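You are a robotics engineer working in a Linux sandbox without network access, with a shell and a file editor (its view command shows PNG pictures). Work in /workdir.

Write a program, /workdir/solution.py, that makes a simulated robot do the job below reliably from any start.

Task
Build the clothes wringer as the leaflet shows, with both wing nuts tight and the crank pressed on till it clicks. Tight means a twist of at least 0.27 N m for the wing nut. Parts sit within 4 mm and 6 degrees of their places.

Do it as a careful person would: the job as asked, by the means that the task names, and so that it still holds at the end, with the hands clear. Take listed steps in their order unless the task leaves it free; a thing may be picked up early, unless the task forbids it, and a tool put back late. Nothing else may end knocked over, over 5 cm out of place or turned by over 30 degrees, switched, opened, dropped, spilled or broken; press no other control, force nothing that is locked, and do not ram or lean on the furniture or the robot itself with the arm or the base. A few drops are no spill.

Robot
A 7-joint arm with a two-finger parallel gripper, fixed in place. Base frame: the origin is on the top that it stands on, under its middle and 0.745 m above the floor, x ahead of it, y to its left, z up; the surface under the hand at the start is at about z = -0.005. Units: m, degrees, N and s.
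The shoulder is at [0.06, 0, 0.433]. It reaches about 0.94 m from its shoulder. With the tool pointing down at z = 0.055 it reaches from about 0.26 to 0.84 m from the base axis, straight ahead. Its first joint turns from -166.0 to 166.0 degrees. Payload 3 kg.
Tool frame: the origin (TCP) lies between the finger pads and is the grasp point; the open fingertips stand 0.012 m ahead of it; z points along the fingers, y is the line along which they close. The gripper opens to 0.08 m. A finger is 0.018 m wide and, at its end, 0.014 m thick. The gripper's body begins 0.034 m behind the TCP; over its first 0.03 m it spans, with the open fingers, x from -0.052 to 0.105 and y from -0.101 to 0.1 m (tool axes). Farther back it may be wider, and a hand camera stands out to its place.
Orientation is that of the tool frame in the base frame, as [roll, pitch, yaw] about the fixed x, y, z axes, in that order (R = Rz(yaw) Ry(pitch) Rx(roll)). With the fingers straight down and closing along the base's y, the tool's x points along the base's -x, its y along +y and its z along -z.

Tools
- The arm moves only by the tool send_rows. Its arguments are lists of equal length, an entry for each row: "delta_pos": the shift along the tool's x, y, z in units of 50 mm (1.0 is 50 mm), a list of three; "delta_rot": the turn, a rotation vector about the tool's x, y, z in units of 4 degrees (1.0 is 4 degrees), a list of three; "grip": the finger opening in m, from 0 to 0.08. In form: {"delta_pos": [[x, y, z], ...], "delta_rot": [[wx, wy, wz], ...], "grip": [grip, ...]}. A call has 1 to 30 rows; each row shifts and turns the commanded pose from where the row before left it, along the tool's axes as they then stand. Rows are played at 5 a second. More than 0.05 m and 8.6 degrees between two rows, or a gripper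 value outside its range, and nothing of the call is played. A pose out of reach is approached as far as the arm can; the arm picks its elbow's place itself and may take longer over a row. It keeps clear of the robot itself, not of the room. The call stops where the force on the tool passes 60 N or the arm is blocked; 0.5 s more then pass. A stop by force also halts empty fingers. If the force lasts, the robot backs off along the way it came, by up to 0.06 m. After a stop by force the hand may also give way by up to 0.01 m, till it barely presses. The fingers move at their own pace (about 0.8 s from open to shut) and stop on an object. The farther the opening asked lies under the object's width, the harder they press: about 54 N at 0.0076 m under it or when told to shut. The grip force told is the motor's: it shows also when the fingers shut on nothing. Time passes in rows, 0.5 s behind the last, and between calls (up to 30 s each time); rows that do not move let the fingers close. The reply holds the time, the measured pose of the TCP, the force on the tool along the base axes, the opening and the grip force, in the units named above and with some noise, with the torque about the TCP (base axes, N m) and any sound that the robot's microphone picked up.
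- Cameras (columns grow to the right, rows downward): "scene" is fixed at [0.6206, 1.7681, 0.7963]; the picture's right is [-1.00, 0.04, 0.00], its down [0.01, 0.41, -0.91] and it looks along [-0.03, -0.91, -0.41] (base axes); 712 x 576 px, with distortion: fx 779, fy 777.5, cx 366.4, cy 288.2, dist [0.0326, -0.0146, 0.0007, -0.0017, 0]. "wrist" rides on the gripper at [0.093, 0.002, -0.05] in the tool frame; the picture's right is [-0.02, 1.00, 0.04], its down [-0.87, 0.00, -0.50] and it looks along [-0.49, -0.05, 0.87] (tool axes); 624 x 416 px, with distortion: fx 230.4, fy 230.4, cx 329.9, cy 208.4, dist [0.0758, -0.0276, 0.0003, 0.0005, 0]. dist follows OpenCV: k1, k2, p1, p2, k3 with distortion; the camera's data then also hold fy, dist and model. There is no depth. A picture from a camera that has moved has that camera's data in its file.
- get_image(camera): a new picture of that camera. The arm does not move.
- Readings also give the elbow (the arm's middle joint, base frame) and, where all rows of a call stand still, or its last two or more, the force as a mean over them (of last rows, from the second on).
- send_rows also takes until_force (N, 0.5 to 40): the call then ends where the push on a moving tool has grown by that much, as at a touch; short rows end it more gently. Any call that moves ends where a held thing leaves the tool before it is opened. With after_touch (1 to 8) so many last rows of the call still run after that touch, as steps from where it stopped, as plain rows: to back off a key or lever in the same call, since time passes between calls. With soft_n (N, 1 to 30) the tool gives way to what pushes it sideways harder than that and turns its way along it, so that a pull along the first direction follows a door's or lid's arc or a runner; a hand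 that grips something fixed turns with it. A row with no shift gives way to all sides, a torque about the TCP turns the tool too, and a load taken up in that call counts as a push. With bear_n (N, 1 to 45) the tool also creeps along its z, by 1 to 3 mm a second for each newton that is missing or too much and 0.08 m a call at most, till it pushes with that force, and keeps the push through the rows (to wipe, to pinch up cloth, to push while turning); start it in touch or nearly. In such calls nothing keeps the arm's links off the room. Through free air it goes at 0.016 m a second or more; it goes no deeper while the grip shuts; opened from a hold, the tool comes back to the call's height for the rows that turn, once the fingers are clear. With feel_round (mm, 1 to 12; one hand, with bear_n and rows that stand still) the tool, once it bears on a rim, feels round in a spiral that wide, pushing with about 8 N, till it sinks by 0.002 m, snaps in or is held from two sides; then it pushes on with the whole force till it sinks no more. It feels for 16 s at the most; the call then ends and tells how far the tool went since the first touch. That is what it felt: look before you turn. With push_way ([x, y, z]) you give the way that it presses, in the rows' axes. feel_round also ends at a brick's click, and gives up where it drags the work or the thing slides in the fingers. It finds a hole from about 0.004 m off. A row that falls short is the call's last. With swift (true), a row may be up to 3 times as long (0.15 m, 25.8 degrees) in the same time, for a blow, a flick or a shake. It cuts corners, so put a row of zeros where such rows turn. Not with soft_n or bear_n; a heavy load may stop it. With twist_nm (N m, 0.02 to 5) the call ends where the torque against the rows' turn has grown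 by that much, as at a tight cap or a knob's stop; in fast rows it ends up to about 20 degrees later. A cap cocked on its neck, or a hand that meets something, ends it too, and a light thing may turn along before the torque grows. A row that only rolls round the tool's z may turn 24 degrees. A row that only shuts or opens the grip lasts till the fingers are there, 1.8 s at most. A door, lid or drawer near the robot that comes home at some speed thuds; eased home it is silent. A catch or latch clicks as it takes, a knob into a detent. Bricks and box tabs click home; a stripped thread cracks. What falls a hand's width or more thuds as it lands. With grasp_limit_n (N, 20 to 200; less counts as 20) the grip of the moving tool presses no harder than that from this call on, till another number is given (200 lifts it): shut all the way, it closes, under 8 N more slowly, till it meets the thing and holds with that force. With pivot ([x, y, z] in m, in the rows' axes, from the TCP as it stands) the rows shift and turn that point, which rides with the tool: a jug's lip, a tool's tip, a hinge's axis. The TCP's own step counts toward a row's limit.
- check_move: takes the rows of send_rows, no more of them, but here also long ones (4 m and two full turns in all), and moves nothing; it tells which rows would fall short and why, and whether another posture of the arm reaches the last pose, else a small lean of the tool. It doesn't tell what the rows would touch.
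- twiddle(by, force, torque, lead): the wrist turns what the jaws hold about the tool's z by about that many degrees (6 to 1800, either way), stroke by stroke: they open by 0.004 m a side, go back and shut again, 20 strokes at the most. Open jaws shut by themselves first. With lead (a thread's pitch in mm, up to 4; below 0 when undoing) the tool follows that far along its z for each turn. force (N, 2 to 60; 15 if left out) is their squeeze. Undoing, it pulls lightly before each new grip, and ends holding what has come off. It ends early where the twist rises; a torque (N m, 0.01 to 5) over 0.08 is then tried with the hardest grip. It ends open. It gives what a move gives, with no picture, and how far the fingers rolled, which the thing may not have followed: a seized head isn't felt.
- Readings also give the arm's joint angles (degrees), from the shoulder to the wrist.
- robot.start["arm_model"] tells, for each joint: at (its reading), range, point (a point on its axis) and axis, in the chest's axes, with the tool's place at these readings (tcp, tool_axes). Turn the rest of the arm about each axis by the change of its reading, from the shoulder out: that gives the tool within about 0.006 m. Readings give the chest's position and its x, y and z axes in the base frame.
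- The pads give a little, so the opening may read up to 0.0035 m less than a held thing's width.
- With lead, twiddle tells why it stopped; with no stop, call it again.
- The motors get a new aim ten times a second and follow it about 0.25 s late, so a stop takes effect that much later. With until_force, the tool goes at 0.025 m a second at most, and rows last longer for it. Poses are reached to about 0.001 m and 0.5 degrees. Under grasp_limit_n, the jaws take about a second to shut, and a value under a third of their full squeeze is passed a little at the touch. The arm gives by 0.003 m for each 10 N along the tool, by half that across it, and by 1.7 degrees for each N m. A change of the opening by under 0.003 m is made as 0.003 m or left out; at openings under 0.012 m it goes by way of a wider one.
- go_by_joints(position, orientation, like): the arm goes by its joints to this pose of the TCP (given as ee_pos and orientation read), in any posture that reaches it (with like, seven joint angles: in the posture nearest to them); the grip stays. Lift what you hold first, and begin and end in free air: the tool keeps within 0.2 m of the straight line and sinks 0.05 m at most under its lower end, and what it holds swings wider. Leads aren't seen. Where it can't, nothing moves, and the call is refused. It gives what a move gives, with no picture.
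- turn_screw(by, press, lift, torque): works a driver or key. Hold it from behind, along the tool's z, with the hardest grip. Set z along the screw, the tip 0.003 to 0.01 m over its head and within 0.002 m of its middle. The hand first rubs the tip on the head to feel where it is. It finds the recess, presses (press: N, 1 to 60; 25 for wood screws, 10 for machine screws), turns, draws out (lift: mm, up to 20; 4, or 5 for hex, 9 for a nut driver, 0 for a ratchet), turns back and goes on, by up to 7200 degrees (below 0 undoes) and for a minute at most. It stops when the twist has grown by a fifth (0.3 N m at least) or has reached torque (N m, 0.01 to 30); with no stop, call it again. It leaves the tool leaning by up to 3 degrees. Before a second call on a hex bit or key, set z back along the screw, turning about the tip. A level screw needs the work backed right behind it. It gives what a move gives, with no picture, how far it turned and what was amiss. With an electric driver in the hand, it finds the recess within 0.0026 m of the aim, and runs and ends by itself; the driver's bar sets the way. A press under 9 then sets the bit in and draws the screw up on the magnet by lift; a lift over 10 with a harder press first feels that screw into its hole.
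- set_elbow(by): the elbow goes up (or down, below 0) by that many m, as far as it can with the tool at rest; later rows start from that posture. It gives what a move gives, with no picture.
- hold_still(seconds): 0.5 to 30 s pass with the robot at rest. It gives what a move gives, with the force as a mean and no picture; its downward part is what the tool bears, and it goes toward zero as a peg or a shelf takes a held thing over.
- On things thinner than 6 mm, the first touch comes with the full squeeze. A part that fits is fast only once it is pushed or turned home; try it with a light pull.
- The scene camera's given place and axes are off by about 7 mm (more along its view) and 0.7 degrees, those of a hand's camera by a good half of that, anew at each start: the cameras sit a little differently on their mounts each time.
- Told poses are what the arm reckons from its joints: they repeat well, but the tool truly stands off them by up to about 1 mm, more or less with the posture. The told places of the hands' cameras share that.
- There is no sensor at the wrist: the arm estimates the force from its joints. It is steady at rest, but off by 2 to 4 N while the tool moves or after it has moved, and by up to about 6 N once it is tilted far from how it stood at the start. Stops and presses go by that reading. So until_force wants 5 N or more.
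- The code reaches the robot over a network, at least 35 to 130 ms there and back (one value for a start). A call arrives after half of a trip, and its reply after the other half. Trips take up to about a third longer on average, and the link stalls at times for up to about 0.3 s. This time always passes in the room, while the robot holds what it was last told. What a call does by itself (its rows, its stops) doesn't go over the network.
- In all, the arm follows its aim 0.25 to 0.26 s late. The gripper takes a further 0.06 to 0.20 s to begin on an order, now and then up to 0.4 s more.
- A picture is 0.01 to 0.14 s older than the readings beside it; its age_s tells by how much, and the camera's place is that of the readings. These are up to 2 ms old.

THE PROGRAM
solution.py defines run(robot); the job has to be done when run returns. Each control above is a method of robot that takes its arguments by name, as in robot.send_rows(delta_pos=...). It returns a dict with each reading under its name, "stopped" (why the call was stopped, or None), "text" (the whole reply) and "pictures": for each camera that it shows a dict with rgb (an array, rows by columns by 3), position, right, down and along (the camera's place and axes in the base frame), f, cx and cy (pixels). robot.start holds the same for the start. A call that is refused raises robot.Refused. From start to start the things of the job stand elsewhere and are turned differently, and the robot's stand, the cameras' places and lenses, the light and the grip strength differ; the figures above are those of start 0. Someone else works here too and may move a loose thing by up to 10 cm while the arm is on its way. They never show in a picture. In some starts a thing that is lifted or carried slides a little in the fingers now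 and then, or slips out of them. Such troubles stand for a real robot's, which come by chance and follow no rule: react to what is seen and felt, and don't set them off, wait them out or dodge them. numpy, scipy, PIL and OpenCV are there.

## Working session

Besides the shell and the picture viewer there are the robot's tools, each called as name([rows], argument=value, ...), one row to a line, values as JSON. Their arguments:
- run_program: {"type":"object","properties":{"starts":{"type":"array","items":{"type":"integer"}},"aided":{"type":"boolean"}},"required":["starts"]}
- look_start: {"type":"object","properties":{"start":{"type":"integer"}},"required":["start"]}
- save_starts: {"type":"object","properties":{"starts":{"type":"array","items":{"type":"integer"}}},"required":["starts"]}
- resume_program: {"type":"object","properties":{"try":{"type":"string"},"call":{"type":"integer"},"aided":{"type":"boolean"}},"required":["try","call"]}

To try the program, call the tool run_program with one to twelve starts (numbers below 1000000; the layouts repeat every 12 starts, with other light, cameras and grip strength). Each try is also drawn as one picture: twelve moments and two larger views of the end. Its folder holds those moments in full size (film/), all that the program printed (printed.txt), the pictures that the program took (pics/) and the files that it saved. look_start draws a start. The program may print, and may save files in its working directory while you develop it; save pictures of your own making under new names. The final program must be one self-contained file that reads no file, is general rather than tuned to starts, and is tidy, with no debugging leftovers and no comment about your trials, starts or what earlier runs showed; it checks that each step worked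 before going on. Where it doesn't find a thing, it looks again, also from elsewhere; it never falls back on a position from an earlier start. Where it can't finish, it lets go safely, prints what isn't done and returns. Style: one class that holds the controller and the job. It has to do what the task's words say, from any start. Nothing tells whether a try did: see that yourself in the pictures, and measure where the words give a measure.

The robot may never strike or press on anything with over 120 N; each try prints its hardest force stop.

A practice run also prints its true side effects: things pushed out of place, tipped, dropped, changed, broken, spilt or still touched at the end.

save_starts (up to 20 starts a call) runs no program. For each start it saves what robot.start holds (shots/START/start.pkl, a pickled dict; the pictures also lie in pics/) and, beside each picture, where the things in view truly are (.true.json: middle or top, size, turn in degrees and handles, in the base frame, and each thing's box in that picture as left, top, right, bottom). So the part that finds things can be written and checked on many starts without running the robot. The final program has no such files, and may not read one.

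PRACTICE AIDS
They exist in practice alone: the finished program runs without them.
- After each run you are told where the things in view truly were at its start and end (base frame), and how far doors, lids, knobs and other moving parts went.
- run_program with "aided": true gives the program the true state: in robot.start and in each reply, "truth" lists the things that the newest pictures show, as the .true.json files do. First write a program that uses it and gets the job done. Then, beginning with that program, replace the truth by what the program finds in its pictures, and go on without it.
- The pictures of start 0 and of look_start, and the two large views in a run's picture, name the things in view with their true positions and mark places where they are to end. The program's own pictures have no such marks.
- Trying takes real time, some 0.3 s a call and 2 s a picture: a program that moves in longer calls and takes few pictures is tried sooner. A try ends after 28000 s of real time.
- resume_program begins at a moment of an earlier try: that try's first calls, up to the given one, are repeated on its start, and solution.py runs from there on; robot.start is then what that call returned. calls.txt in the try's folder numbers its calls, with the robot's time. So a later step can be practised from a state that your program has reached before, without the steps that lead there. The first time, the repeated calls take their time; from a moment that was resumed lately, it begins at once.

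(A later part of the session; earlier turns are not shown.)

```bash
cd /workdir && cat src/g_plan.py src/e_arm.py
```

```text
    # ------------------------------------------------------------ planning

    def hand(self, T, opening):
        """The palm and both fingers as (solid, pose) pairs."""
        out = shift(EY * opening / 2)
        return [(self.palm, T), (self.finger, T @ out), (self.finger, T @ np.diag([-1, -1, 1, 1]) @ out)]

    def obstacles(self, but=None):
        return self.fixed + self.scenery(but)[1:]

    def strain(self, T):
        """How awkward tool poses are for the arm; infinite where they can't be taken."""
        arm, lean = self.posture(T), np.degrees(np.arccos(np.clip(-T[..., 2, 2], -1, 1)))
        cost = (lean / 60 + 3 * ramp(np.abs(arm.roll), 130, 180) ** 2 + 6 * ramp(arm.bend, 25, -25) ** 2
                + 2 * arm.aside ** 2 + 2 * ramp(arm.spare, 0.04, 0.005) ** 2 + 3 * ramp(arm.spare, 0.39, 0.425))
        return np.where((lean < 72) & (arm.spare > 0.005) & (arm.spare < 0.425) & (arm.bend > -25), cost, np.inf)

    def crowding(self, T, opening, things):
        """How tight the hand stands among things; infinite where it touches them."""
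        arm, cost = self.posture(T), 0.0
        wrist = (self.wrist, shift(arm.wrist) @ swing(EZ, arm.axis))
        if any(gap(wrist, thing, FREE_AIR) < FREE_AIR for thing in things):
            return np.inf
        for piece, least, ample in zip(self.hand(T, opening), (2.5, 0.4, 0.4), (10, 4, 4)):
            for thing in things:
                room = gap(piece, thing, ample * MM) / MM
                if room < least:
                    return np.inf
                on_floor = piece[0] is self.finger and (thing is self.table or thing is self.board)
                cost += (0.1 if on_floor else 1.2) * ((ample - room) / (ample - least)) ** 2
        return cost

    def room(self, T):
        """How far the hand and what it holds keep from everything at tool pose T, up to the width of free air."""
        moving = self.hand(T, max(self.grip, self.opening))
        moving += [(self.held.kind.solid, T @ self.hold)] if self.held else []
        return min(gap(piece, thing, FREE_AIR) for thing in self.obstacles(self.held) + [self.keep_out] for piece in moving)

    def way_out(self, T):
        """The nearest pose in free air that the tool reaches from T in a straight line, or None."""
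        least = min(self.room(T) - 0.5 * MM, 2 * MM)
        ahead, front = self.frame[:3, 0], -self.frame[:3, 1]
        for way in (unit(backward(T) + outward(T)), backward(T), -T[:3, 2], unit(front + EZ / 3), unit(ahead + EZ / 3),
                    unit(EZ / 3 - front)):
            for length in np.arange(0, 0.17, 0.005):
                room = self.room(P := shift(way * length) @ T)
                if room < least:
                    break
                if room >= FREE_AIR and all(self.room(raised(P, up)) > 6 * MM for up in np.arange(0.015, 0.21 - P[2, 3], 0.015)):
                    return P
        return None

    def route(self, start, end):
        """Poses that lead from one pose in free air to another: up as far as needed, across, and down."""
        ends = [[T] + [raised(T, height - T[2, 3]) for height in HEIGHTS if height > T[2, 3] + 0.01] for T in (start, end)]
        lowest = self.floors[1] + min(0.1, norm((end - start)[:2, 3]))
        ways = sorted(([a, b] for a in ends[0] for b in ends[1] if min(a[2, 3], b[2, 3]) > lowest),
                      key=lambda way: way[0][2, 3] + way[1][2, 3])
        for by_front in (False, True):
            for way in ways:
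                if by_front:
                    heading = np.mean([self.lean_and_heading(T)[1] for T in way])
                    front = shift(np.r_[self.spot(170, -140, 0)[:2, 3], max(T[2, 3] for T in way)])
                    way.insert(1, front @ turn(EZ, heading) @ turn(EY, 180))
                poses = [T for a, b in zip(way, way[1:]) for T in self.between(a, b, 0.02, 10)]
                arm = self.posture(np.array(poses))
                if arm.spare.min() > 0.002 and arm.bend.min() > min(0, arm.bend[0] - 5, arm.bend[-1] - 5) and all(
                        self.room(T) > FREE_AIR - MM for first in (2, 0, 3, 1) for T in poses[first::4]):
                    return way
        return None

    def travel(self, goal):
        """Goes to a tool pose, over and around things and feeling its way in; tells whether the tool arrived."""
        start, end = self.way_out(self.aim), self.way_out(goal)
        if start is None:
            log("NO WAY OUT")  # DEV
            self.feel(raised(self.tool, max(0, self.frame[2, 3] + 0.25 - self.tool[2, 3])), 10)
            start = self.aim
        way = None if end is None else self.route(start, end)
        log("travel", apply(inverse(self.frame), goal[:3, 3]) / MM, way and [int(T[2, 3] / MM) for T in way], end is None)  # DEV
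        if way is None:
            return False
        way = [start] + way + [end]
        way = [b for a, b in zip([self.aim] + way, way) if not np.allclose(a, b)] or [end]
        return self.move(*way, rest=1) and (np.allclose(end, goal) or self.feel(goal, 10) < 3 * MM)

    def seat_goals(self, seat):
        """Where a part may be let go for a seat: in it, or a little above, from where it slides home."""
        return [Record(T=about(raised(T, drop * MM)[:3, 3], turn(self.frame[:3, 0], tilt)) @ raised(T, drop * MM),
                       seat=seat, drop=drop * MM, tilt=tilt, cost=drop / 6 + tilt / 8)
                for T in lookalikes(seat.kind, seat.T) for drop in seat.drops for tilt in seat.tilts]

    def berths(self, part, things):
        """Poses in which a part can rest on free places of the board."""
        kind, s = part.kind, part.kind.solid
        points = np.array([self.spot(x, y, BOARD_TOP)[:3, 3] for x in range(-340, 380, 20) for y in range(-180, 60, 20)])
        room = np.min([distance(other, apply(inverse(P), points + EZ * 5 * MM)) for other, P in things[2:]], axis=0)
        beside = distance(self.stand[0], apply(inverse(self.frame), points))
        costs = (4 * ramp(room, 0.08, 0) ** 2 + 2 * ramp(beside, 0.13, 0.05) + np.linalg.norm(points - part.T[:3, 3], axis=1)
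                 + 6 * np.abs(np.linalg.norm(points, axis=1) - 0.6))
        rests = [(T, period) for down, period in kind.rests
                 if (size := np.ptp(apply(T := resting(s, down), s.corners), axis=0)).min() > 0.2 * size[2]]
        chosen, found = [], []
        for k in np.argsort(costs):
            if len(chosen) < 3 + 3 * kind.large and all(norm(points[k] - points[other]) > 0.07 for other in chosen):
                chosen.append(k)
                poses = [shift(points[k]) @ turn(EZ, a) @ T for T, period in rests for a in range(0, period, 30)]
                found += [(costs[k] + 3 * (T[2, 2] < 0.9), T) for T in poses
                          if all(gap((s, T), thing, 0.01) >= 0.01 for thing in things[2:])]
        if kind.name == "shelf":
            found += [(0.0, T) for T in (self.spot(*SHELF_REST) @ at_mm(x, 0, 0) for x in (0, 20, -20))
                      if all(gap((s, T), thing, 0.005) >= 0.005 for thing in things[4:])]
        return found

    def berth_goals(self, kind, T, cost):
        """Where a part may be let go to rest at T: there, or tipped so little that it settles there."""
        s, goals = kind.solid, []
        if kind.large:
            tilts, axes = (62,) * (len(kind.rests) > 1), [EX]
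        else:
            tilts, axes = (8,) if s.half[2] > 0.02 else (9, 18), [EY] if kind.tube else [EY, EX]
        for P in lookalikes(kind, T):
            goals += [Record(T=raised(P, drop * MM), rest=T, seat=None, drop=drop * MM, cost=cost + drop) for drop in (0, 3)]
            for tipped in [P @ turn(axis, side * tilt) for tilt in tilts for axis in axes for side in SIDES if T[2, 2] > 0.99]:
                corner = s.corners[apply(tipped, s.corners)[:, 2].argmin()]
                goals.append(Record(T=shift(apply(P, corner) - apply(tipped, corner)) @ tipped, rest=T, seat=None, drop=0.0,
                                    cost=cost + min(turn_between(P, tipped) / 8, 3)))
        return goals

    def appraise(self, grasp, option, things):
        """What the tightness of taking or letting go a part by a grasp adds to the cost; notes the best opening."""
        T = option.T @ (grasp.H if hasattr(option, "seat") else grasp.G)
        shut = self.crowding(T, grasp.width, things)
        shut += (0, 5, np.inf)[min(2, sum(norm((T - P)[:3, 3]) < 0.01 and turn_between(T, P) < 18 for P in self.shunned))]
        if shut == np.inf or hasattr(option, "seat"):
            return shut if shut == np.inf else (shut + self.crowding(T, grasp.width + LET_GO, things)) / 2
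        cost, option.opening = min((extra + self.crowding(T, grasp.width + more, things), grasp.width + more)
                                   for more, extra in ((12 * MM, 0), (6 * MM, 0.5)))
        return shut + cost

    def plan(self, part, goals, things, berths=()):
        """The first move on the cheapest way to bring a part to one of the goals, if need be by way of berths.

        Places and grasps are the nodes of a graph; its edges are checked for room only once they lie on the best path.
        """
        kind = part.kind
        grasps = [Record(G=inverse(self.hold), H=inverse(self.hold), width=self.opening, cost=0, fits=True)] if self.held else kind.grasps
        takes = [[Record(T=P, cost=5) for P in lookalikes(kind, T)] for T in [part.T] + [T for _, T in berths]] + [[]]
        puts = [[]] + [self.berth_goals(kind, T, cost) for cost, T in berths] + [goals]
        end, edges = len(puts) - 1, {}
        for place in range(end + 1):
            for options, way in ((takes[place], 1), (puts[place], -1)):
                holds = np.array([grasp.G if way > 0 else grasp.H for grasp in grasps])
                tools = np.array([option.T for option in options]).reshape(-1, 1, 4, 4) @ holds
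                lowest = (tools[..., 2, :3] @ self.palm.corners.T).min(-1) + tools[..., 2, 3]
                costs = np.where(lowest > self.floors[int(0 < place < end)] + 2 * MM, self.strain(tools), np.inf)
                for k, g in np.argwhere((costs < np.inf) & [grasp.fits or not (place == end and goals[0].seat) for grasp in grasps]):
                    cost = costs[k, g] + options[k].cost + (grasps[g].cost if way > 0 else 0.1)
                    edges.setdefault((place, end + 1 + g)[::way], []).append([cost, False, options[k]])
        if self.held:
            edges[0, end + 1] = [[1, True, Record(T=None, opening=None)]]
        weights = np.zeros((end + 1 + len(grasps),) * 2)
        for edge, options in edges.items():
            options.sort(key=lambda option: option[0])
            weights[edge] = options[0][0]
        weights = csr_matrix(weights)
        while True:
            costs, before = dijkstra(weights, indices=0, return_predecessors=True)
            if costs[end] == np.inf:
                return None
            nodes = [end]
            while nodes[0]:
                nodes.insert(0, before[nodes[0]])
            path = list(zip(nodes, nodes[1:]))
            edge = next((edge for edge in path[:1] + path[:0:-1] if not edges[edge][0][1]), None)
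            if edge is None:
                take, put = (edges[edge][0][2] for edge in path[:2])
                return Record(part=part, cost=costs[end], grasp=grasps[nodes[1] - end - 1], T=take.T,
                              opening=take.opening, goal=put, moves=len(path) // 2)
            cost, _, option = edges[edge][0]
            option = Record(**vars(option))
            edges[edge][0] = [cost + self.appraise(grasps[max(edge) - end - 1], option, things), True, option]
            edges[edge].sort(key=lambda option: option[0])
            weights[edge] = edges[edge][0][0]

    def plan_step(self, seat):
        """The best next move for a seat, with any of the loose parts of its kind that have been seen."""
        goals, plans = self.seat_goals(seat), []
        for roundabout in (False, True):
            for part in self.loose(seat.kind):
                things = self.obstacles(part)
                plans.append(self.plan(part, goals, things, self.berths(part, things) if roundabout else ()))
            best = min(filter(None, plans), key=lambda plan: plan.cost, default=None)
            if best and best.cost < 20:
                break
        return best

    def plan_aside(self, part):
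        """The best move that brings a part to a free place."""
        things = self.obstacles(part)
        goals = [goal for cost, T in self.berths(part, things) for goal in self.berth_goals(part.kind, T, cost)]
        if part is self.held and part.kind.large:
            goals.append(Record(T=part.T, rest=part.T, seat=None, drop=0.0, cost=0.0))
        return self.plan(part, goals, things) if goals else None

    def plan_pinch(self, part):
        """A move that gets a small part out of a spot where none of its grasps has room.

        A washer that stands on its edge is let go tipped, so that it falls flat.
        """
        if part.kind.large:
            return None
        s, things, best = part.kind.solid, self.obstacles(part), None
        places = np.unique([apply(T, s.middle)[:2].round(4) for _, T in self.berths(part, things)], axis=0)
        lowest = np.r_[apply(part.T, s.middle)[:2], apply(part.T, s.corners)[:, 2].min()]
        tip = turn(cross(EZ, part.T[:3, 2]), 18 * (part.kind.name == "washer" and abs(part.T[2, 2]) < 0.2))
        rests = [shift(np.r_[place, self.floors[1]]) @ turn(EZ, a) @ tip @ shift(-lowest) @ part.T
                 for place in places for a in range(0, 360, 45)]
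        for grasp in pinches(s, part.T):
            take, cost = Record(T=part.T), grasp.cost + self.strain(part.T @ grasp.G)
            bound = best.cost if best else np.inf
            if cost < bound and (cost := cost + self.appraise(grasp, take, things)) < bound:
                goals = (Record(T=T, rest=T, seat=None, drop=0.0) for T in sorted(rests, key=lambda T: self.strain(T @ grasp.G)))
                goal = next((goal for goal in goals if self.appraise(grasp, goal, things) < 3), None)
                if goal:
                    best = Record(part=part, cost=cost, grasp=grasp, T=part.T, opening=take.opening, goal=goal, moves=1)
        return best

    def plan_clearing(self, part):
        """A move that takes away a loose neighbour of a part, the nearest that can be taken."""
        near = [(gap((part.kind.solid, part.T), (other.kind.solid, other.T), 0.05), k) for k, other in enumerate(self.parts)
                if other is not part and not other.seat and other.T is not None]
        return next(filter(None, (self.plan_aside(self.parts[k]) for room, k in sorted(near) if room < 0.05)), None)

    def within_reach(self, kind, T, things):
        """Whether any grasp of a part at pose T has room among the things."""
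        return any(self.strain(P @ grasp.G) < 6 and self.appraise(grasp, Record(T=P), things) < np.inf
                   for P in lookalikes(kind, T) for grasp in kind.grasps)

    def plan_drag(self, part):
        """Where the shut fingertips can bear on a part that can't be grasped, and a way to draw it that frees it."""
        s, things = part.kind.solid, self.obstacles(part)
        points, middle = apply(part.T, s.points), apply(part.T, s.middle)
        ways = [way for way in (turn(EZ, a)[:3, 0] * length for length in (0.06, 0.03) for a in range(0, 360, 30))
                if all(gap((s, shift(way * u + EZ * 3 * MM) @ part.T), thing, MM) > 0 for u in (0.3, 0.6, 1) for thing in things)]
        ways.sort(key=lambda way: abs(norm(middle + way) - 0.6) - self.within_reach(part.kind, shift(way) @ part.T, things))
        spots = (points + unit(middle - points) * 8 * MM)[::len(points) // 60 + 1]
        spots[:, 2] = [points[np.linalg.norm((points - spot)[:, :2], axis=1) < 0.02, 2].max() for spot in spots]
        tools = np.array([shift(spot + EZ * 9 * MM * np.sin(np.radians(abs(lean)))) @ turn(EZ, heading) @ turn(EY, 180 + lean)
                          @ at_mm(0, 0, -12) for spot in spots for heading in range(0, 360, 30) for lean in (0, 20, -20, 40, -40)])
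        costs = self.strain(tools) + 4 * np.linalg.norm(tools[:, :2, 3] - middle[:2], axis=1) / s.radius
        best = [tools[k] for k in np.argsort(costs)[:200] if costs[k] < np.inf]
        return next(((T, way) for way in ways[:6] for T in best
                     if all(self.strain(P) + self.crowding(P, 0, things) < np.inf for P in (T, shift(way) @ T))), None)

    def plan_next(self, seat):
        """The next move toward filling a seat, or None."""
        others = (way(part) for way in (self.plan_aside, self.plan_pinch, self.plan_clearing) for part in self.loose(seat.kind))
        return self.plan_step(seat) or next(filter(None, others), None)

    def seats(self):
        """The leaflet's steps: each part's place, how far above it the part meets its guides, and how to let go."""
        def seat(name, T, entry, drops=(0,), tilts=(0,)):
            return Record(kind=self.kinds[name], T=T, entry=entry * self.scale * MM, drops=drops, tilts=tilts,
                          done=False, missed=False)

        axle, along = SILL_TOP + 12.6 + SHAFT_RADIUS, turn(EY, 90)
        block, washer = SILL_TOP + 61.6, POST_TOP + BAR_THICK
        ends, studs = [(s * POST_X, 0) for s in SIDES], [(s * POST_X, -s * STUD_Y) for s in SIDES]
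        return ([seat("pan", self.spot(0, 0, 10.2), 5.5)]
                + [seat("fork", self.spot(*xy, SILL_TOP), POST_TOP - SILL_TOP, range(0, 40, 3)) for xy in ends]
                + [seat("drive roller", self.spot(0, 0, axle) @ along, block - axle + SHAFT_RADIUS),
                   seat("top roller", self.spot(0, 0, axle + 2 * ROLLER_RADIUS) @ along, 10)]
                + [seat("block", self.spot(*xy, block), POST_TOP - block, range(0, 30, 2)) for xy in ends]
                + [seat("spring", self.spot(*xy, block + 14.3), 9.5, (0, 1.5, 3)) for xy in ends]
                + [seat("bar", self.spot(0, 0, POST_TOP), STUD_TOP - POST_TOP)]
                + [seat("washer", self.spot(*xy, washer), STUD_TOP - washer, (1, 3, 5, 7)) for xy in studs]
                + [seat("nut", self.spot(*xy, STUD_TOP - 7.2), 7.2) for xy in studs]
                + [seat("shelf", self.spot(0, PIN_Y, PIN_FOOT), PIN_TOP - PIN_FOOT, (21,), range(14, 30, 2))]
                + [seat("guide", self.spot(s * PIN_X, PIN_Y, PIN_FOOT + 8.4), PIN_TOP - PIN_FOOT - 8.4, (0, 2, 4, 6))
                   for s in SIDES]
                + [seat("crank", self.spot(DRIVE_END - 17, 0, axle) @ along, 19)])


# Stances for looking over the table: x, y, z (mm, frame axes), the camera's heading and its added dip (degrees).
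SURVEY = [(-110, -10, 220, 200, 25), (-290, -60, 200, 200, 0), (-320, -70, 220, 270, 5), (-20, -40, 220, 270, 10),
          (-70, -20, 220, 360, -10), (180, -130, 215, 380, 25), (360, -150, 140, 360, 15), (360, 30, 140, 360, 15),
          (400, -60, 140, 270, 15), (240, 20, 150, 270, 15), (250, -170, 140, 270, 15), (370, -130, 140, 200, 15),
          (300, 20, 150, 190, 15)]
LOOKOUT = 0.28  # the height from which the frame is looked for
HEIGHTS = (0.05, 0.08, 0.11, 0.15, 0.19, 0.22, 0.25, 0.28, 0.32)  # at which the tool may cross the table


class WringerBuilder:
    """The arm's controller and the job."""

    def __init__(self, robot):
        self.robot = robot
        self.reply = self.tool = self.joints = self.opening = None
        self.parts, self.steps, self.shunned, self.mirages = [], [], [], []
        self.held = self.hold = self.width = self.frame = self.site = None
        self.heard, self.askew = "", False
        self.note(robot.start)
        self.aim, self.grip = self.tool, min(self.opening, 0.08)
        model = robot.start["arm_model"]
        joints = np.array(model["point"]) + robot.start["chest position"]
        self.shoulder = joints[1]
        self.upper_arm, self.forearm = norm(joints[3] - joints[1]), norm(joints[4] - joints[3])
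        wrist = np.array(model["tool_axes"]) @ (np.array(model["point"][4]) - model["tcp"])
        self.wrist_aside, self.wrist_back = norm(wrist[:2]), -wrist[2]
        self.forearm_bend = np.radians(angle(joints[4] - joints[3], model["axis"][4]))
        self.roll_middle = np.mean(model["range"][6])
        self.mount = inverse(self.tool) @ make_view(robot.start["pictures"]["wrist"]).told
        self.lens = np.eye(4)
        self.grey = np.log(np.full(3, 128, np.float32))
        self.finger, self.palm = solid(*finger_shape(), step=3), solid(*palm_shape(self.mount[:3, 3]), step=12)
        self.wrist, self.body = solid(*wrist_shape(), step=20), solid([self.palm.pieces[0] / MM], step=50)
        self.scale = 1.0

    # ------------------------------------------------------------ the arm

    def note(self, reply):
        self.reply = reply
        self.tool = pose(Rotation.from_euler("xyz", reply["orientation"], degrees=True).as_matrix(), reply["ee_pos"])
        self.joints, self.opening = np.array(reply["joint angles"]), reply["opening"]
        self.heard += "".join(line for line in reply["text"].splitlines() if line.startswith("heard"))

    def grip_holds(self):
        """Tells whether the fingers hold their part as they did; if not, notes whether it has fallen or only turned."""
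        if abs(self.opening - self.width) < min(4 * MM, self.width / 2) and "left the tool" not in (self.reply["stopped"] or ""):
            return True
        self.note(self.robot.hold_still(seconds=1.0))
        log("DROPPED" if self.opening < 0.7 * MM else "ASKEW", self.held.kind.name, self.opening, self.width)  # DEV
        self.width, self.askew = self.opening, True
        if self.opening < 0.7 * MM:
            self.lose_fallen(self.held)
            self.held = None
        return False

    def posture(self, T):
        """The arm with its elbow up and the tool at T, for one pose or an array of them."""
        x, z = T[..., :3, 0], T[..., :3, 2]
        knuckle = T[..., :3, 3] - z * self.wrist_back - self.shoulder
        inward = unit(z * dot(knuckle, z)[..., None] - knuckle)
        span = knuckle + inward * self.wrist_aside
        length, out = np.sqrt(dot(span, span)), unit(span * [1, 1, 0])
        cosine = (length ** 2 + self.forearm ** 2 - self.upper_arm ** 2) / (2 * length * self.forearm)
        dip = (np.arccos(np.clip(cosine, -1, 1)) - np.arcsin(span[..., 2] / length) + self.forearm_bend)[..., None]
        axis, level = out * np.cos(dip) - EZ * np.sin(dip), np.cross(EZ, out)
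        roll = np.degrees(np.arctan2(dot(np.cross(inward, x), z), dot(inward, x))) - self.roll_middle
        return Record(wrist=span + self.shoulder, axis=axis, roll=(roll + 180) % 360 - 180,
                      bend=np.degrees(np.arcsin(dot(np.cross(axis, z), level))), aside=dot(z, level),
                      spare=self.upper_arm + self.forearm - length)

    def lean_and_heading(self, T):
        """A tool pose as a lean from straight down and a heading, counted the way that the last joint can turn."""
        lean = swing(-EZ, T[:3, 2])
        x = lean[:3, :3].T @ T[:3, 0]
        heading = np.degrees(np.arctan2(-x[1], -x[0]))
        out = T[:3, 3] - T[:3, 2] * self.wrist_back - self.shoulder
        near = np.degrees(np.arctan2(out[1], out[0])) - self.posture(T).roll - self.roll_middle
        return rotvec(lean), (heading - near + 180) % 360 - 180 + near

    def between(self, A, B, step, swivel):
        """Tool poses from A to B, at most step metres and swivel degrees apart, easing in and out."""
        (lean_a, heading_a), (lean_b, heading_b) = self.lean_and_heading(A), self.lean_and_heading(B)
        sweep = abs(heading_b - heading_a) + np.degrees(norm(lean_b - lean_a))
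        count = max(1, int(np.ceil(max(norm(B[:3, 3] - A[:3, 3]) / step, sweep / swivel))))
        pace = np.ones(count) if count < 3 else np.r_[0.4, np.ones(count), 0.4]
        return [pose(rotation(lean_a + (lean_b - lean_a) * u), A[:3, 3] + (B[:3, 3] - A[:3, 3]) * u)
                @ turn(EZ, heading_a + (heading_b - heading_a) * u) @ turn(EY, 180) for u in np.cumsum(pace) / pace.sum()]

    def play(self, poses, **options):
        """Sends the tool through the poses, one row each; tells whether all of them were played without mishap."""
        for first in range(0, len(poses), 30):
            batch = [rounded(T) for T in poses[first:first + 30]]
            rows = [inverse(a) @ b for a, b in zip([rounded(self.aim)] + batch, batch)]
            try:
                self.note(self.robot.send_rows(delta_pos=[(row[:3, 3] / 0.05).round(7).tolist() for row in rows],
                                               delta_rot=[(np.degrees(rotvec(row)) / 4).round(7).tolist() for row in rows],
                                               grip=[float(self.grip)] * len(rows), **options))
            except self.robot.Refused:
                log("Refused", traceback.format_exc()[-300:])  # DEV
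                return False
            self.aim = batch[-1]
            log("  play", len(rows), options or "", "at", self.where(), "err", (self.tool[:3, 3] - self.aim[:3, 3]) / MM, round(turn_between(self.tool, self.aim), 2), self.reply["ft_force"], "open", self.opening, "q", self.joints.round().tolist(), self.reply["stopped"] or "")  # DEV
            short = self.reply["stopped"] or "out of reach" in self.reply["text"] or norm((self.tool - self.aim)[:3, 3]) > 0.03
            log("SHORT", [l for l in self.reply["text"].splitlines() if "reach" in l]) if short and not self.reply["stopped"] else 0  # DEV
            if self.held and not self.grip_holds() or short:
                self.aim = self.tool
                return False
        return True

    def move(self, *goals, step=0.04, swivel=8.0, rest=0):
        """Moves through free air by way of the given poses; tells whether the tool arrived."""
        poses = []
        for a, b in zip((self.aim,) + goals, goals):
            poses += self.between(a, b, step, swivel)
        self.play(poses + poses[-1:] * rest)
        miss = inverse(self.aim) @ self.tool
        share = 1.0 if norm(miss[:3, 3]) > 2 * MM or turn_between(miss, np.eye(4)) > 1 else 0.2 * (len(poses) > 3)
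        self.aim = self.aim @ pose(rotation(rotvec(miss) * share), miss[:3, 3] * share)
        return norm(self.tool[:3, 3] - goals[-1][:3, 3]) < 6 * MM and turn_between(self.tool, goals[-1]) < 3

    def steer(self, goal, step=0.004, rest=1, **options):
        """A short move that also makes up for what the tool now stands off its aim."""
        return self.play((poses := self.between(self.aim, goal @ inverse(self.tool) @ self.aim, step, 3.0))
                         + poses[-1:] * rest, **options)

    def feel(self, goal, force, step=0.004):
        """Steers to a pose until something stands in the way; gives the distance that is left."""
        left, held = np.inf, self.held
        while not self.steer(goal, step, until_force=force) and self.held is held:
            before, left = left, norm((self.tool - goal)[:3, 3])
            if left < 1.5 * MM or left > before - MM:
                break
        return norm((self.tool - goal)[:3, 3])

    def set_grip(self, opening, **options):
        self.grip = float(np.clip(opening, 0, 0.08))
        self.play([self.aim] * 2, **options)

    def picture(self):
        """A new view from the hand's camera, which also tells the tool's pose more finely than the readings."""
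        picture = self.robot.get_image(camera="wrist")["pictures"]["wrist"]
        view = make_view(picture)
        view.T, view.tool, view.opening = view.told @ self.lens, view.told @ inverse(self.mount), self.opening
        self.balance(view)
        view.id = keep_shot(picture, self)  # DEV
        return view

    def stance(self, x, y, z, heading, pitch=0.0):
        """A tool pose over the board's point (mm): the camera looks along heading, and further down by pitch."""
        return self.site @ at_mm(x, y, z) @ turn(EZ, heading) @ turn(EY, 180 + pitch)
```

```bash
cd /workdir && cat src/h_act.py dev/final_run.py
```

```text
    # ------------------------------------------------------------ taking and setting down

    def inspect(self, plan):
        """Looks at a part from close by on the way to its grasp; tells whether the plan still holds."""
        part, s = plan.part, plan.part.kind.solid
        at = plan.T @ plan.grasp.G
        top = apply(part.T, s.corners)[:, 2].max()
        hover = backed(at, top - at[2, 3] + 32 * MM)
        upright = pose(swing(at[:3, 2], -EZ)[:3, :3] @ at[:3, :3], np.r_[at[:2, 3], top + 55 * MM])
        first = [raised(T, up * MM) @ at_mm(-back, 0, 0) for up in (0, 30, 70, 110) for back in (60, 30)
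                 for T in (upright, raised(hover, 20 * MM))]
        self.grip = min(plan.opening, 0.08)
        first = next((T for T in first if self.strain(T) < 9 and self.room(T) >= FREE_AIR), raised(hover, 0.05))
        views = [self.picture() for T in (first, hover) if self.travel(T)]
        arrived = norm((self.tool - hover)[:3, 3]) < 6 * MM and turn_between(self.tool, hover) < 3
        if not arrived:
            self.shunned.append(at)
        if not views:
            return False
        self.review(views, part)
        if not self.confirm(part, plan.T, views):
            return False
        still = norm((part.T - plan.T)[:3, 3]) < 6 * MM and turn_between(part.T, plan.T) < 10
        plan.T = part.T
        at, things = plan.T @ plan.grasp.G, self.obstacles(part)
        return (arrived and still and not any(other.T is None and other.near is not None for other in self.parts)
                and min(gap(piece, thing, MM) for piece in self.hand(at, self.grip) for thing in things) > -MM)

    def onto_batten(self, part):
        """How far aside to grasp a washer that overhangs its batten, so that the first pad pushes it on and not off."""
        points = apply(self.site, self.rests[0].points) - part.T[:3, 3]
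        under, across = points[np.linalg.norm(points, axis=1) < 0.03], self.site[:3, 0]
        if part.kind.name != "washer" or not len(under) or part.T[2, 3] < self.floors[2] - 2 * MM or abs(part.T[2, 2]) < 0.9:
            return np.eye(4)
        return shift(across * np.clip(under.mean(0) @ across, -2.5 * MM, 2.5 * MM))

    def take(self, plan):
        """Grasps a part from over it and lifts it; tells whether it is in the hand."""
        part, grasp, start = plan.part, plan.grasp, self.tool
        at, gentle = self.onto_batten(part) @ plan.T @ grasp.G, part.kind.name in ("pan", "washer") or not grasp.firm
        self.steer(backed(at, self.tool[2, 3] - at[2, 3] - 12 * MM), step=0.008, rest=0)
        for height in (14, 3) if outward(at).any() else (3,):
            self.feel(backed(at, height * MM), 9)
        left = self.feel(at, 9)
        if left < 2.5 * MM:
            if grasp.grounded:
                self.steer(raised(at, -7 * MM), step=MM / 2, until_force=5)
            self.set_grip(0, grasp_limit_n=30 if gentle else 200)
            slip = inverse(self.tool) @ plan.T @ grasp.G
            log("took", part.kind.name, "width", round(grasp.width / MM, 1), self.opening / MM, slip[:3, 3] / MM, self.reply["grip_force"])  # DEV
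            if abs(self.opening - grasp.width) < 4.5 * MM or not grasp.firm and self.opening > min(6 * MM, *part.kind.solid.half):
                self.held, self.width, self.askew, part.felt = part, self.opening, False, False
                self.hold = pose(rotation(rotvec(slip) * EY), slip[:3, 3] * [1, 0, 1]) @ inverse(grasp.H)
                self.steer(raised(self.tool, 0.015 if outward(at).any() else 0.025), step=0.008, rest=0)
                return self.held is not None
            part.felt, part.kind.rests = self.opening > MM, part.kind.falls
            self.set_grip(plan.opening)
        log("TAKE FAILED")  # DEV
        self.shunned.append(at)
        self.steer(start, step=0.01)
        self.examine(part)
        return False

    def check_hold(self):
        """Looks at the part in the hand; tells whether it still sits as it did. A spring is too slight to be judged so.

        That it has slid down must fit the picture clearly better than that it hasn't, and a slide aside better again.
        """
        kind, s = self.held.kind, self.held.kind.solid
        if kind.name == "spring" or not self.in_plain_view(self.tool):
            return True
        view = self.picture()
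        view.free = ~view.blind
        others, was = self.hand(view.tool, self.opening)[1:] + self.scenery(self.held), view.tool @ self.hold
        axes, to_beat, found = swing(view.tool[:3, 2], -backward(view.tool)) @ view.tool, 0.2, was
        pitches = np.arange(-9, 10) * (1.5 if kind.large else 5)
        scores = []  # DEV
        for down, aside, slide in ((0, 0, 0.1), (8, 1, 2), (6, 9, 2))[:2 + (kind.name == "guide")]:
            shifts = np.array([[x, 0, z] for x in range(-aside, aside + 1) for z in range(down + 1)]) @ axes[:3, :3].T * MM
            rough = sorted((best_shift(s, view.tool @ about(3 * MM * EZ, turn(EY, pitch)) @ self.hold, [view], shifts, 2, others, 100)
                            for pitch in (pitches if down else [0])), key=lambda f: -f[0])
            fits = [refine(s, T, [view], (4, 3, 2, 1.3, 0.9, 0.6), others, (axes, (0.1, 0.1, slide, 0.3, 4 * slide, 0.3)))
                    for T in [was] + [T for _, T in rough[:4]]]
            score, T = max(((support(s, T, [view], others), T) for T in fits), key=lambda f: f[0])
            scores.append(score)  # DEV
            if score > to_beat:
                to_beat, found = score + 0.11, unspun(kind, T, was)
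        slid = np.linalg.norm(apply(found, s.corners) - apply(was, s.corners), axis=1).max()
        log("hold", kind.name, round(slid / MM, 1), (inverse(view.tool) @ found - self.hold)[:3, 3] / MM, np.degrees(rotvec(inverse(view.tool) @ found @ inverse(self.hold))), np.round(scores, 2).tolist(), true_error(self, kind, was), true_error(self, kind, found))  # DEV
        show(self, [view], kind, found)  # DEV
        if slid < max(1.5 * MM, 0.025 * s.radius):
            return True
        log("SLID")  # DEV
        self.hold = inverse(view.tool) @ found
        return False

    def in_plain_view(self, T):
        """Whether the camera would see the held part with the tool at T."""
        points = apply(T @ self.hold, self.held.kind.solid.points)
        return unblocked(Record(T=T @ self.mount), points, self.scenery(self.held)).mean() > 0.8

    def bite(self, goal):
        """How far past the rim of its guides a part has to sink to be surely in them; a tilted one binds early."""
        return MM / np.tan(np.radians(goal.tilt)) if goal.tilt else 3 * MM if goal.seat.kind.name == "spring" else 6 * MM

    def lower(self, end, out):
        """Moves the tool against a direction to a pose, or till the held part is stopped; gives the way that is left."""
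        for force in (7, 9):
            if not self.held or self.steer(end, step=0.003, until_force=force) or (self.tool - end)[:3, 3] @ out < 3 * MM:
                break
        return (self.tool - end)[:3, 3] @ out

    def insert(self, goal, out):
        """Lowers the held part into its guides, trying to the sides where it meets their rim; tells whether it went in."""
        kind, depth, beyond = self.held.kind, goal.seat.entry - goal.drop, MM * (goal.drop == 0)
        rings = ((0, 1), (1.2, 6), (2.4, 10))[:2 + goal.seat.missed]
        asides = [swing(EZ, out)[:3, :3] @ turn(EZ, a)[:3, 0] * radius * MM for radius, count in rings
                  for a in np.arange(count) * 360 / count]
        end = goal.T @ inverse(self.hold)
        self.steer(shift(out * (depth + 7 * MM)) @ end)
        for aside in asides:
            self.steer(shift(out * (depth + 3 * MM) + aside) @ end)
            left = self.lower(shift(aside - out * beyond) @ end, out) - beyond
            if self.askew:
                return False
            log("left", round(left / MM, 1), "of", round(depth / MM, 1), aside @ self.frame[:3, :3] / MM, true_error(self, kind, self.tool @ self.hold))  # DEV
            inside = left < max(2.5 * MM, depth - self.bite(goal))
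            steady = not (kind.large or not inside and not aside.any()) or self.check_hold()
            if inside and (steady or self.misfit(kind, self.tool @ self.hold, goal.T) < 5 * MM):
                return True
            self.steer(shift(out * (depth + (3 if steady else 14) * MM - left)) @ self.tool)
            if not steady:
                return False
        goal.seat.missed = True
        return False

    def misfit(self, kind, T, goal):
        """How far a part at pose T is, at its worst point, from lying as it would at the goal."""
        corners = kind.solid.corners
        return min(np.linalg.norm(apply(unspun(kind, P, goal), corners) - apply(goal, corners), axis=1).max()
                   for P in lookalikes(kind, T))

    def carry(self, goal):
        """Takes the held part to a tool pose; a small one goes round the front of the frame rather than across it."""
        x, y, _ = apply(inverse(self.frame), np.linspace(self.tool[:3, 3], goal[:3, 3])).T
        across = np.mean((np.abs(x) < 0.14) & (y > -0.085) & (y < 0.06)) * np.hypot(np.ptp(x), np.ptp(y))
        for along in np.clip(x[[0, -1]], -0.18, 0.18) if across > 0.12 and not self.held.kind.large else ():
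            stops = (pose(goal[:3, :3], np.r_[apply(self.frame, [along, -0.14, 0])[:2], z]) for z in HEIGHTS[2:])
            stop = next((T for T in stops if self.strain(T) < 9 and self.room(T) >= FREE_AIR), None)
            if stop is None or not self.travel(stop):
                break
        return not self.askew and self.travel(goal)

    def deliver(self, goal, firm):
        """Brings the held part to the goal or, failing that, to a free place; gives the goal that it has reached."""
        part, kind = self.held, self.held.kind
        for attempt in range(7):
            out = goal.T[:3, 2] if goal.seat and kind.name == "crank" else EZ
            over, hold = 14 * MM + (goal.seat.entry - goal.drop if goal.seat else 0), self.hold
            poised = shift(out * over) @ goal.T @ inverse(hold)
            stop = poised if self.in_plain_view(poised) else self.way_out(poised)
            arrived = stop is not None and not self.askew and self.carry(stop) and not self.askew
            steady = arrived and (not firm or self.check_hold())
            if steady and stop is not poised:
                arrived = steady = self.feel(poised, 10) < 3 * MM and not self.askew
            if steady:
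                if not goal.seat:
                    self.lower(raised(goal.T, -MM) @ inverse(hold), EZ)
                if (not goal.seat or self.insert(goal, out)) and not self.askew:
                    return goal
            if not self.held or self.askew and not goal.seat:
                break
            slid = hold is not self.hold
            if not slid and not self.askew:
                self.shunned.append(goal.T @ inverse(hold))
            again = attempt < 4 and not self.askew and (not arrived or slid and not (goal.seat and kind.name == "bar"))
            goals = again and (self.seat_goals(goal.seat) if goal.seat else self.berth_goals(kind, goal.rest, 0))
            plan = goals and self.plan(part, goals, self.obstacles(part)) or self.plan_aside(part)
            log("REPLAN", arrived, slid, plan and bool(plan.goal.seat))  # DEV
            if not plan:
                break
            goal = plan.goal
        if self.held:
            self.set_down([] if goal.seat else [goal.T])
        return None

    def set_down(self, places=()):
        """Sets the held part down by touch, at one of the poses or else where it was taken from."""
        part = self.held
        for T in [raised(P @ inverse(self.hold), up) for P in [*places, part.T] for up in (0.04, 0.08)]:
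            if not self.held or self.travel(T):
                break
        self.lower(raised(self.tool, self.floors[0] - self.tool[2, 3]), EZ)
        if self.held:
            self.let_go()
            self.lose_fallen(part)

    def let_go(self, tilted=False):
        """Opens the fingers a little and draws them off; a tilted part gets a tap on its high edge, lest it stay wedged."""
        self.held.T, self.held = self.tool @ self.hold, None
        self.set_grip(self.opening + LET_GO + MM)
        here, downhill = self.tool, -9 * np.sign(self.tool[2, 1])
        for y, z in ((0, -10), (downhill, -10), (downhill, 0), (downhill, -10)) if tilted else ():
            self.feel(here @ at_mm(0, y, z), 8)
        away = self.way_out(self.aim)
        self.steer(self.aim @ at_mm(0, 0, -35) if away is None else away, step=0.006)

    def press_on(self, seat):
        """Pushes the held crank along its shaft until it clicks, then draws the rollers back to the middle."""
        def short():
            return (self.tool @ self.hold - seat.T)[:3, 3] @ out

        def clicked():
            return "snap" in self.heard or "click" in self.heard

        out, pushes = seat.T[:3, 2], []
        while self.held and len(pushes) < 30 and short() > -8 * MM and not (pushes and pushes[-1] - min(pushes) > 14):
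            last, stride = clicked(), out * max(MM, short() / 2)
            self.play([shift(-stride * k / 4) @ self.aim for k in (1, 2, 3, 4, 4, 4)])
            pushes.append(self.reply["ft_force"] @ out)
            log("press", last, short() / MM, pushes[-1])  # DEV
            if last:
                break
        for _ in range(2):
            self.steer(shift(-out * short()) @ self.tool, step=MM)
        return clicked()

    def see_seated(self, part, seat, views):
        """The support and pose of a part that was let go on its way into a seat."""
        kind, s, others = part.kind, part.kind.solid, self.scenery(part)
        goal = min(lookalikes(kind, seat.T), key=lambda T: turn_between(T, part.T))
        if kind.name in ("nut", "crank"):
            starts = [goal @ turn(EZ, a) for a in range(0, 180 if kind.name == "nut" else 360, 6)]
            shifts = np.arange(-9, 9, 0.5)[:, None] * MM * goal[:3, 2]
        else:
            starts = [goal, pose(part.T[:3, :3], goal[:3, 3])]
            shifts = np.arange(-MM, seat.entry + 3 * MM, MM / 2)[:, None] * EZ
        rough = sorted((best_shift(s, T, views, shifts, 1, others, 100) for T in starts), key=lambda f: -f[0])
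        fits = [refine(s, T, views, (2, 1.3, 0.9, 0.6), others, (goal, (0.5, 0.5, 1, 1, 1, 3)))
                for T in [goal] + [T for _, T in rough[:2]]]
        scores = [support(s, T, views, others) for T in fits]
        best = 0 if scores[0] > 0.85 * max(scores) and len(starts) == 2 else int(np.argmax(scores))
        log("seen", kind.name, len(views), np.round(scores, 2).tolist(), (fits[best] - goal)[:3, 3] @ self.frame[:3, :3] / MM, round(turn_between(unspun(kind, fits[best], goal), goal), 1), "merit", round(self.merit(kind, fits[best], views, others), 2), "seat", true_error(self, kind, goal))  # DEV
        show(self, views, kind, fits[best])  # DEV
        return scores[best], fits[best]

    def check_seat(self, part, seat):
        """Looks whether a part sits in its seat, and notes where it is."""
        views = [self.picture()]
        if self.pushed_frame(views) is not None:
            self.follow_frame()
        for least, more in ((0.33, 2), (SEEN, 0)):
            score, T = self.see_seated(part, seat, views)
            off = norm(apply(T, part.kind.solid.middle * EZ) - apply(seat.T, part.kind.solid.middle * EZ))
            if score > least and off < 3.7 * MM and abs(T[:3, 2] @ seat.T[:3, 2]) > np.cos(np.radians(6)):
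                part.T, part.seat = T if part.kind.name in ("nut", "crank") else seat.T, seat
                return True
            if more:
                views += self.look_round(seat.T[:3, 3], 60, more)
        log("NOT SEATED")  # DEV
        part.T = T
        if score < 0.3:
            self.lose(part)
        return False

    def fell_home(self, part, seat):
        """Whether a part that was lost at a seat has dropped into it rather than beside it."""
        if part.T is not None or part.near is None or norm(part.near[:2] - seat.T[:2, 3]) > 0.045 or part.kind.name == "crank":
            return False
        self.hunt()
        if part.T is not None:
            return False
        part.T = seat.T
        return self.check_seat(part, seat)

    def drag(self, part):
        """Draws a part that can't be grasped where it lies to a better place; tells whether that could be tried."""
        plan = self.plan_drag(part)
        log("DRAG", part.kind.name, plan and plan[1] / MM)  # DEV
        if not plan:
            return False
        on, way = plan
        self.grip = 0.0
        if not self.travel(raised(on, 0.012)):
            return False
        self.steer(raised(on, -5 * MM), step=MM, until_force=6)
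        pressed = raised(self.aim, -6 * MM)
        self.play([pressed] * 3)
        self.play(self.between(pressed, shift(way) @ pressed, 0.004, 3), until_force=25)
        self.steer(raised(self.tool, 0.03), step=0.008)
        self.lose_fallen(part)
        return True

    def carry_out(self, plan):
        """Makes a planned move; tells whether it has filled a seat."""
        log("plan", plan.part.kind.name, describe(self, plan))  # DEV
        goal = self.inspect(plan) and self.take(plan) and self.deliver(plan.goal, plan.grasp.firm)
        if not goal:
            return False
        fast = not (goal.seat and plan.part.kind.name == "crank") or self.press_on(goal.seat)
        if self.held is None:
            return False
        self.let_go(bool(goal.seat and goal.tilt))
        if not goal.seat:
            plan.part.T = goal.rest
            if plan.goal.seat and plan.goal.seat.missed:
                self.follow_frame()
        return bool(goal.seat) and fast and self.check_seat(plan.part, goal.seat)

    # ------------------------------------------------------------ the wing nuts

    def snug(self, idle):
        """Turns on in small steps to learn whether a nut has come home, and tightens it if so.

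        The torque readings are coarse, so the last few are averaged and their mean on the free thread is taken off.
        """
        twists = []
        for _ in range(40):
            self.play([self.aim @ turn(EZ, 1.5)] * 3)
            twists.append(self.reply["moment"][2] - np.mean(idle))
            log("snug", round((np.degrees(rotvec(inverse(self.tool) @ self.aim)[2])) / 1.7, 2), round(twists[-1], 2), self.joints[6], self.opening)  # DEV
            if len(twists) > 1 and min(twists[-2:]) > 1.5 * TIGHT or sum(twists[-4:]) / 4 > TIGHT:
                return True
            if len(twists) > 9 and np.mean(twists[-6:]) < TIGHT / 5:
                break
        return False

    def tighten(self, part):
        """Runs a wing nut down its stud in half turns until it is tight; tells whether it is."""
        seat, pitch = part.seat, 1.5 * self.scale * MM
        home = self.frame[2, 3] + (POST_TOP + BAR_THICK + 3) * self.scale * MM
        wide, hub = 46 * self.scale * MM, part.kind.grasps[0].G
        upright = pose(swing(part.T[:3, 2], EZ)[:3, :3] @ part.T[:3, :3], np.r_[seat.T[:2, 3], max(part.T[2, 3], home)])
        at = min((T @ hub for T in lookalikes(part.kind, upright)), key=lambda T: abs(self.posture(T).roll + 45))
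        self.grip = wide
        if not (self.travel(raised(at, 0.03)) and self.steer(raised(at, 0.01)) and self.steer(at, until_force=12)):
            return False
        tight, sweep, idle = False, 90 - self.posture(at).roll, [0.05] * 4
        for stroke in range(22):
            self.set_grip(0, grasp_limit_n=200)
            count = int(np.ceil(sweep / (15 if at[2, 3] - hub[2, 3] > home + 2 * pitch else 6)))
            sink = min(pitch * sweep / 360, at[2, 3] - hub[2, 3] - home)
            turned = self.play([raised(self.aim, -sink * k / count) @ turn(EZ, sweep * k / count) for k in range(1, count + 1)],
                               twist_nm=0.45)
            log("stroke", stroke, turned, round((self.tool[2, 3] - hub[2, 3] - home) / MM, 1), 0, self.reply["moment"], self.reply["ft_force"], self.joints[6], self.opening)  # DEV
            if turned and self.reply["moment"][2] < 0.35:
                idle.append(self.reply["moment"][2])
            else:
                tight = self.snug(idle)
            self.aim = self.tool
            self.set_grip(wide)
            if tight:
                break
            here = pose(swing(self.tool[:3, 2], -EZ)[:3, :3] @ self.tool[:3, :3], at[:3, 3] - EZ * sink)
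            back = 180 * (self.posture(here).roll > 30)
            at = here @ turn(EZ, -back)
            self.play([here @ turn(EZ, -back * k / 8) for k in range(9)])
            self.steer(at)
            sweep = 90 - self.posture(at).roll
        self.steer(raised(self.tool, 0.035), step=0.008)
        views = [self.picture()]
        if self.pushed_frame(views) is not None:
            self.follow_frame()
        part.T = self.see_seated(part, seat, views)[1]
        log("TIGHT", tight, (part.T[2, 3] - home) / MM)  # DEV
        return tight and part.T[2, 3] < home + 2 * MM and "crack" not in self.heard

    # ------------------------------------------------------------ the job

    def make_way(self, seat):
        """Moves aside the loose parts that filling a seat would hem in."""
        for part in self.parts:
            if part.kind is not seat.kind and not part.seat and part.T is not None:
                things = self.obstacles(part)
                if (gap((part.kind.solid, part.T), self.stand, 0.1) < 0.1
                        and not self.within_reach(part.kind, part.T, things + [(seat.kind.solid, seat.T)])
                        and (plan := self.plan_aside(part))):
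                    self.carry_out(plan)

    def fit(self, seat):
        """Does one step of the leaflet; tells whether it worked."""
        self.make_way(seat)
        stuck = 0
        for attempt in range(24):
            self.hunt(seat.kind)
            plan, self.heard = self.plan_step(seat), ""
            if not plan:
                for part in self.loose(seat.kind):
                    self.examine(part)
                plan = self.plan_next(seat)
            if plan and (self.carry_out(plan) or plan.part.kind is seat.kind and self.fell_home(plan.part, seat)):
                return seat.kind.name != "nut" or self.tighten(plan.part) or self.tighten(plan.part)
            if not plan:
                log("NO PLAN", seat.kind.name)  # DEV
                stuck += 1
                if stuck > 5:
                    break
                for part in self.loose(seat.kind):
                    if not self.drag(part):
                        self.lose(part)
        return False

    def survey(self):
        """Finds the frame and the parts of the kit; tells whether the frame was found."""
        views = next(filter(None, map(self.find_frame, range(6))), None)
        if views:
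            self.steps = self.seats()
            self.parts = [Record(kind=kind, T=None, seat=None, near=None, felt=False)
                          for kind in self.kinds.values() for _ in range(kind.count)]
            for kind in self.kinds.values():
                self.search(kind, views)
        return bool(views)

    def withdraw(self):
        """Lets go of what is held and takes the hand clear of the work."""
        if self.held:
            self.set_down()
        if self.site is not None:
            self.travel(self.stance(220, -100, 320, 250))

    def build(self):
        """Does the leaflet's steps in their order, as far as they work."""
        if self.survey():
            for seat in self.steps:
                seat.done = self.fit(seat)
                if not seat.done:
                    break

    def report(self):
        """Prints how far the job has come."""
        left = [seat.kind.name for seat in self.steps if not seat.done]
        if not self.steps:
            print("Not done: the wringer's frame wasn't found, so nothing is fitted.")
        elif left:
            print("Not done: still to be fitted are", ", ".join(left))
        else:
            print("The wringer is built: both wing nuts are tight and the crank has clicked on.")


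def run(robot):
    builder = WringerBuilder(robot)
    for stage in (builder.build, builder.withdraw):
        try:
            stage()
        except Exception as error:
            print(f"Stopped by {error!r}")
    builder.report()
```

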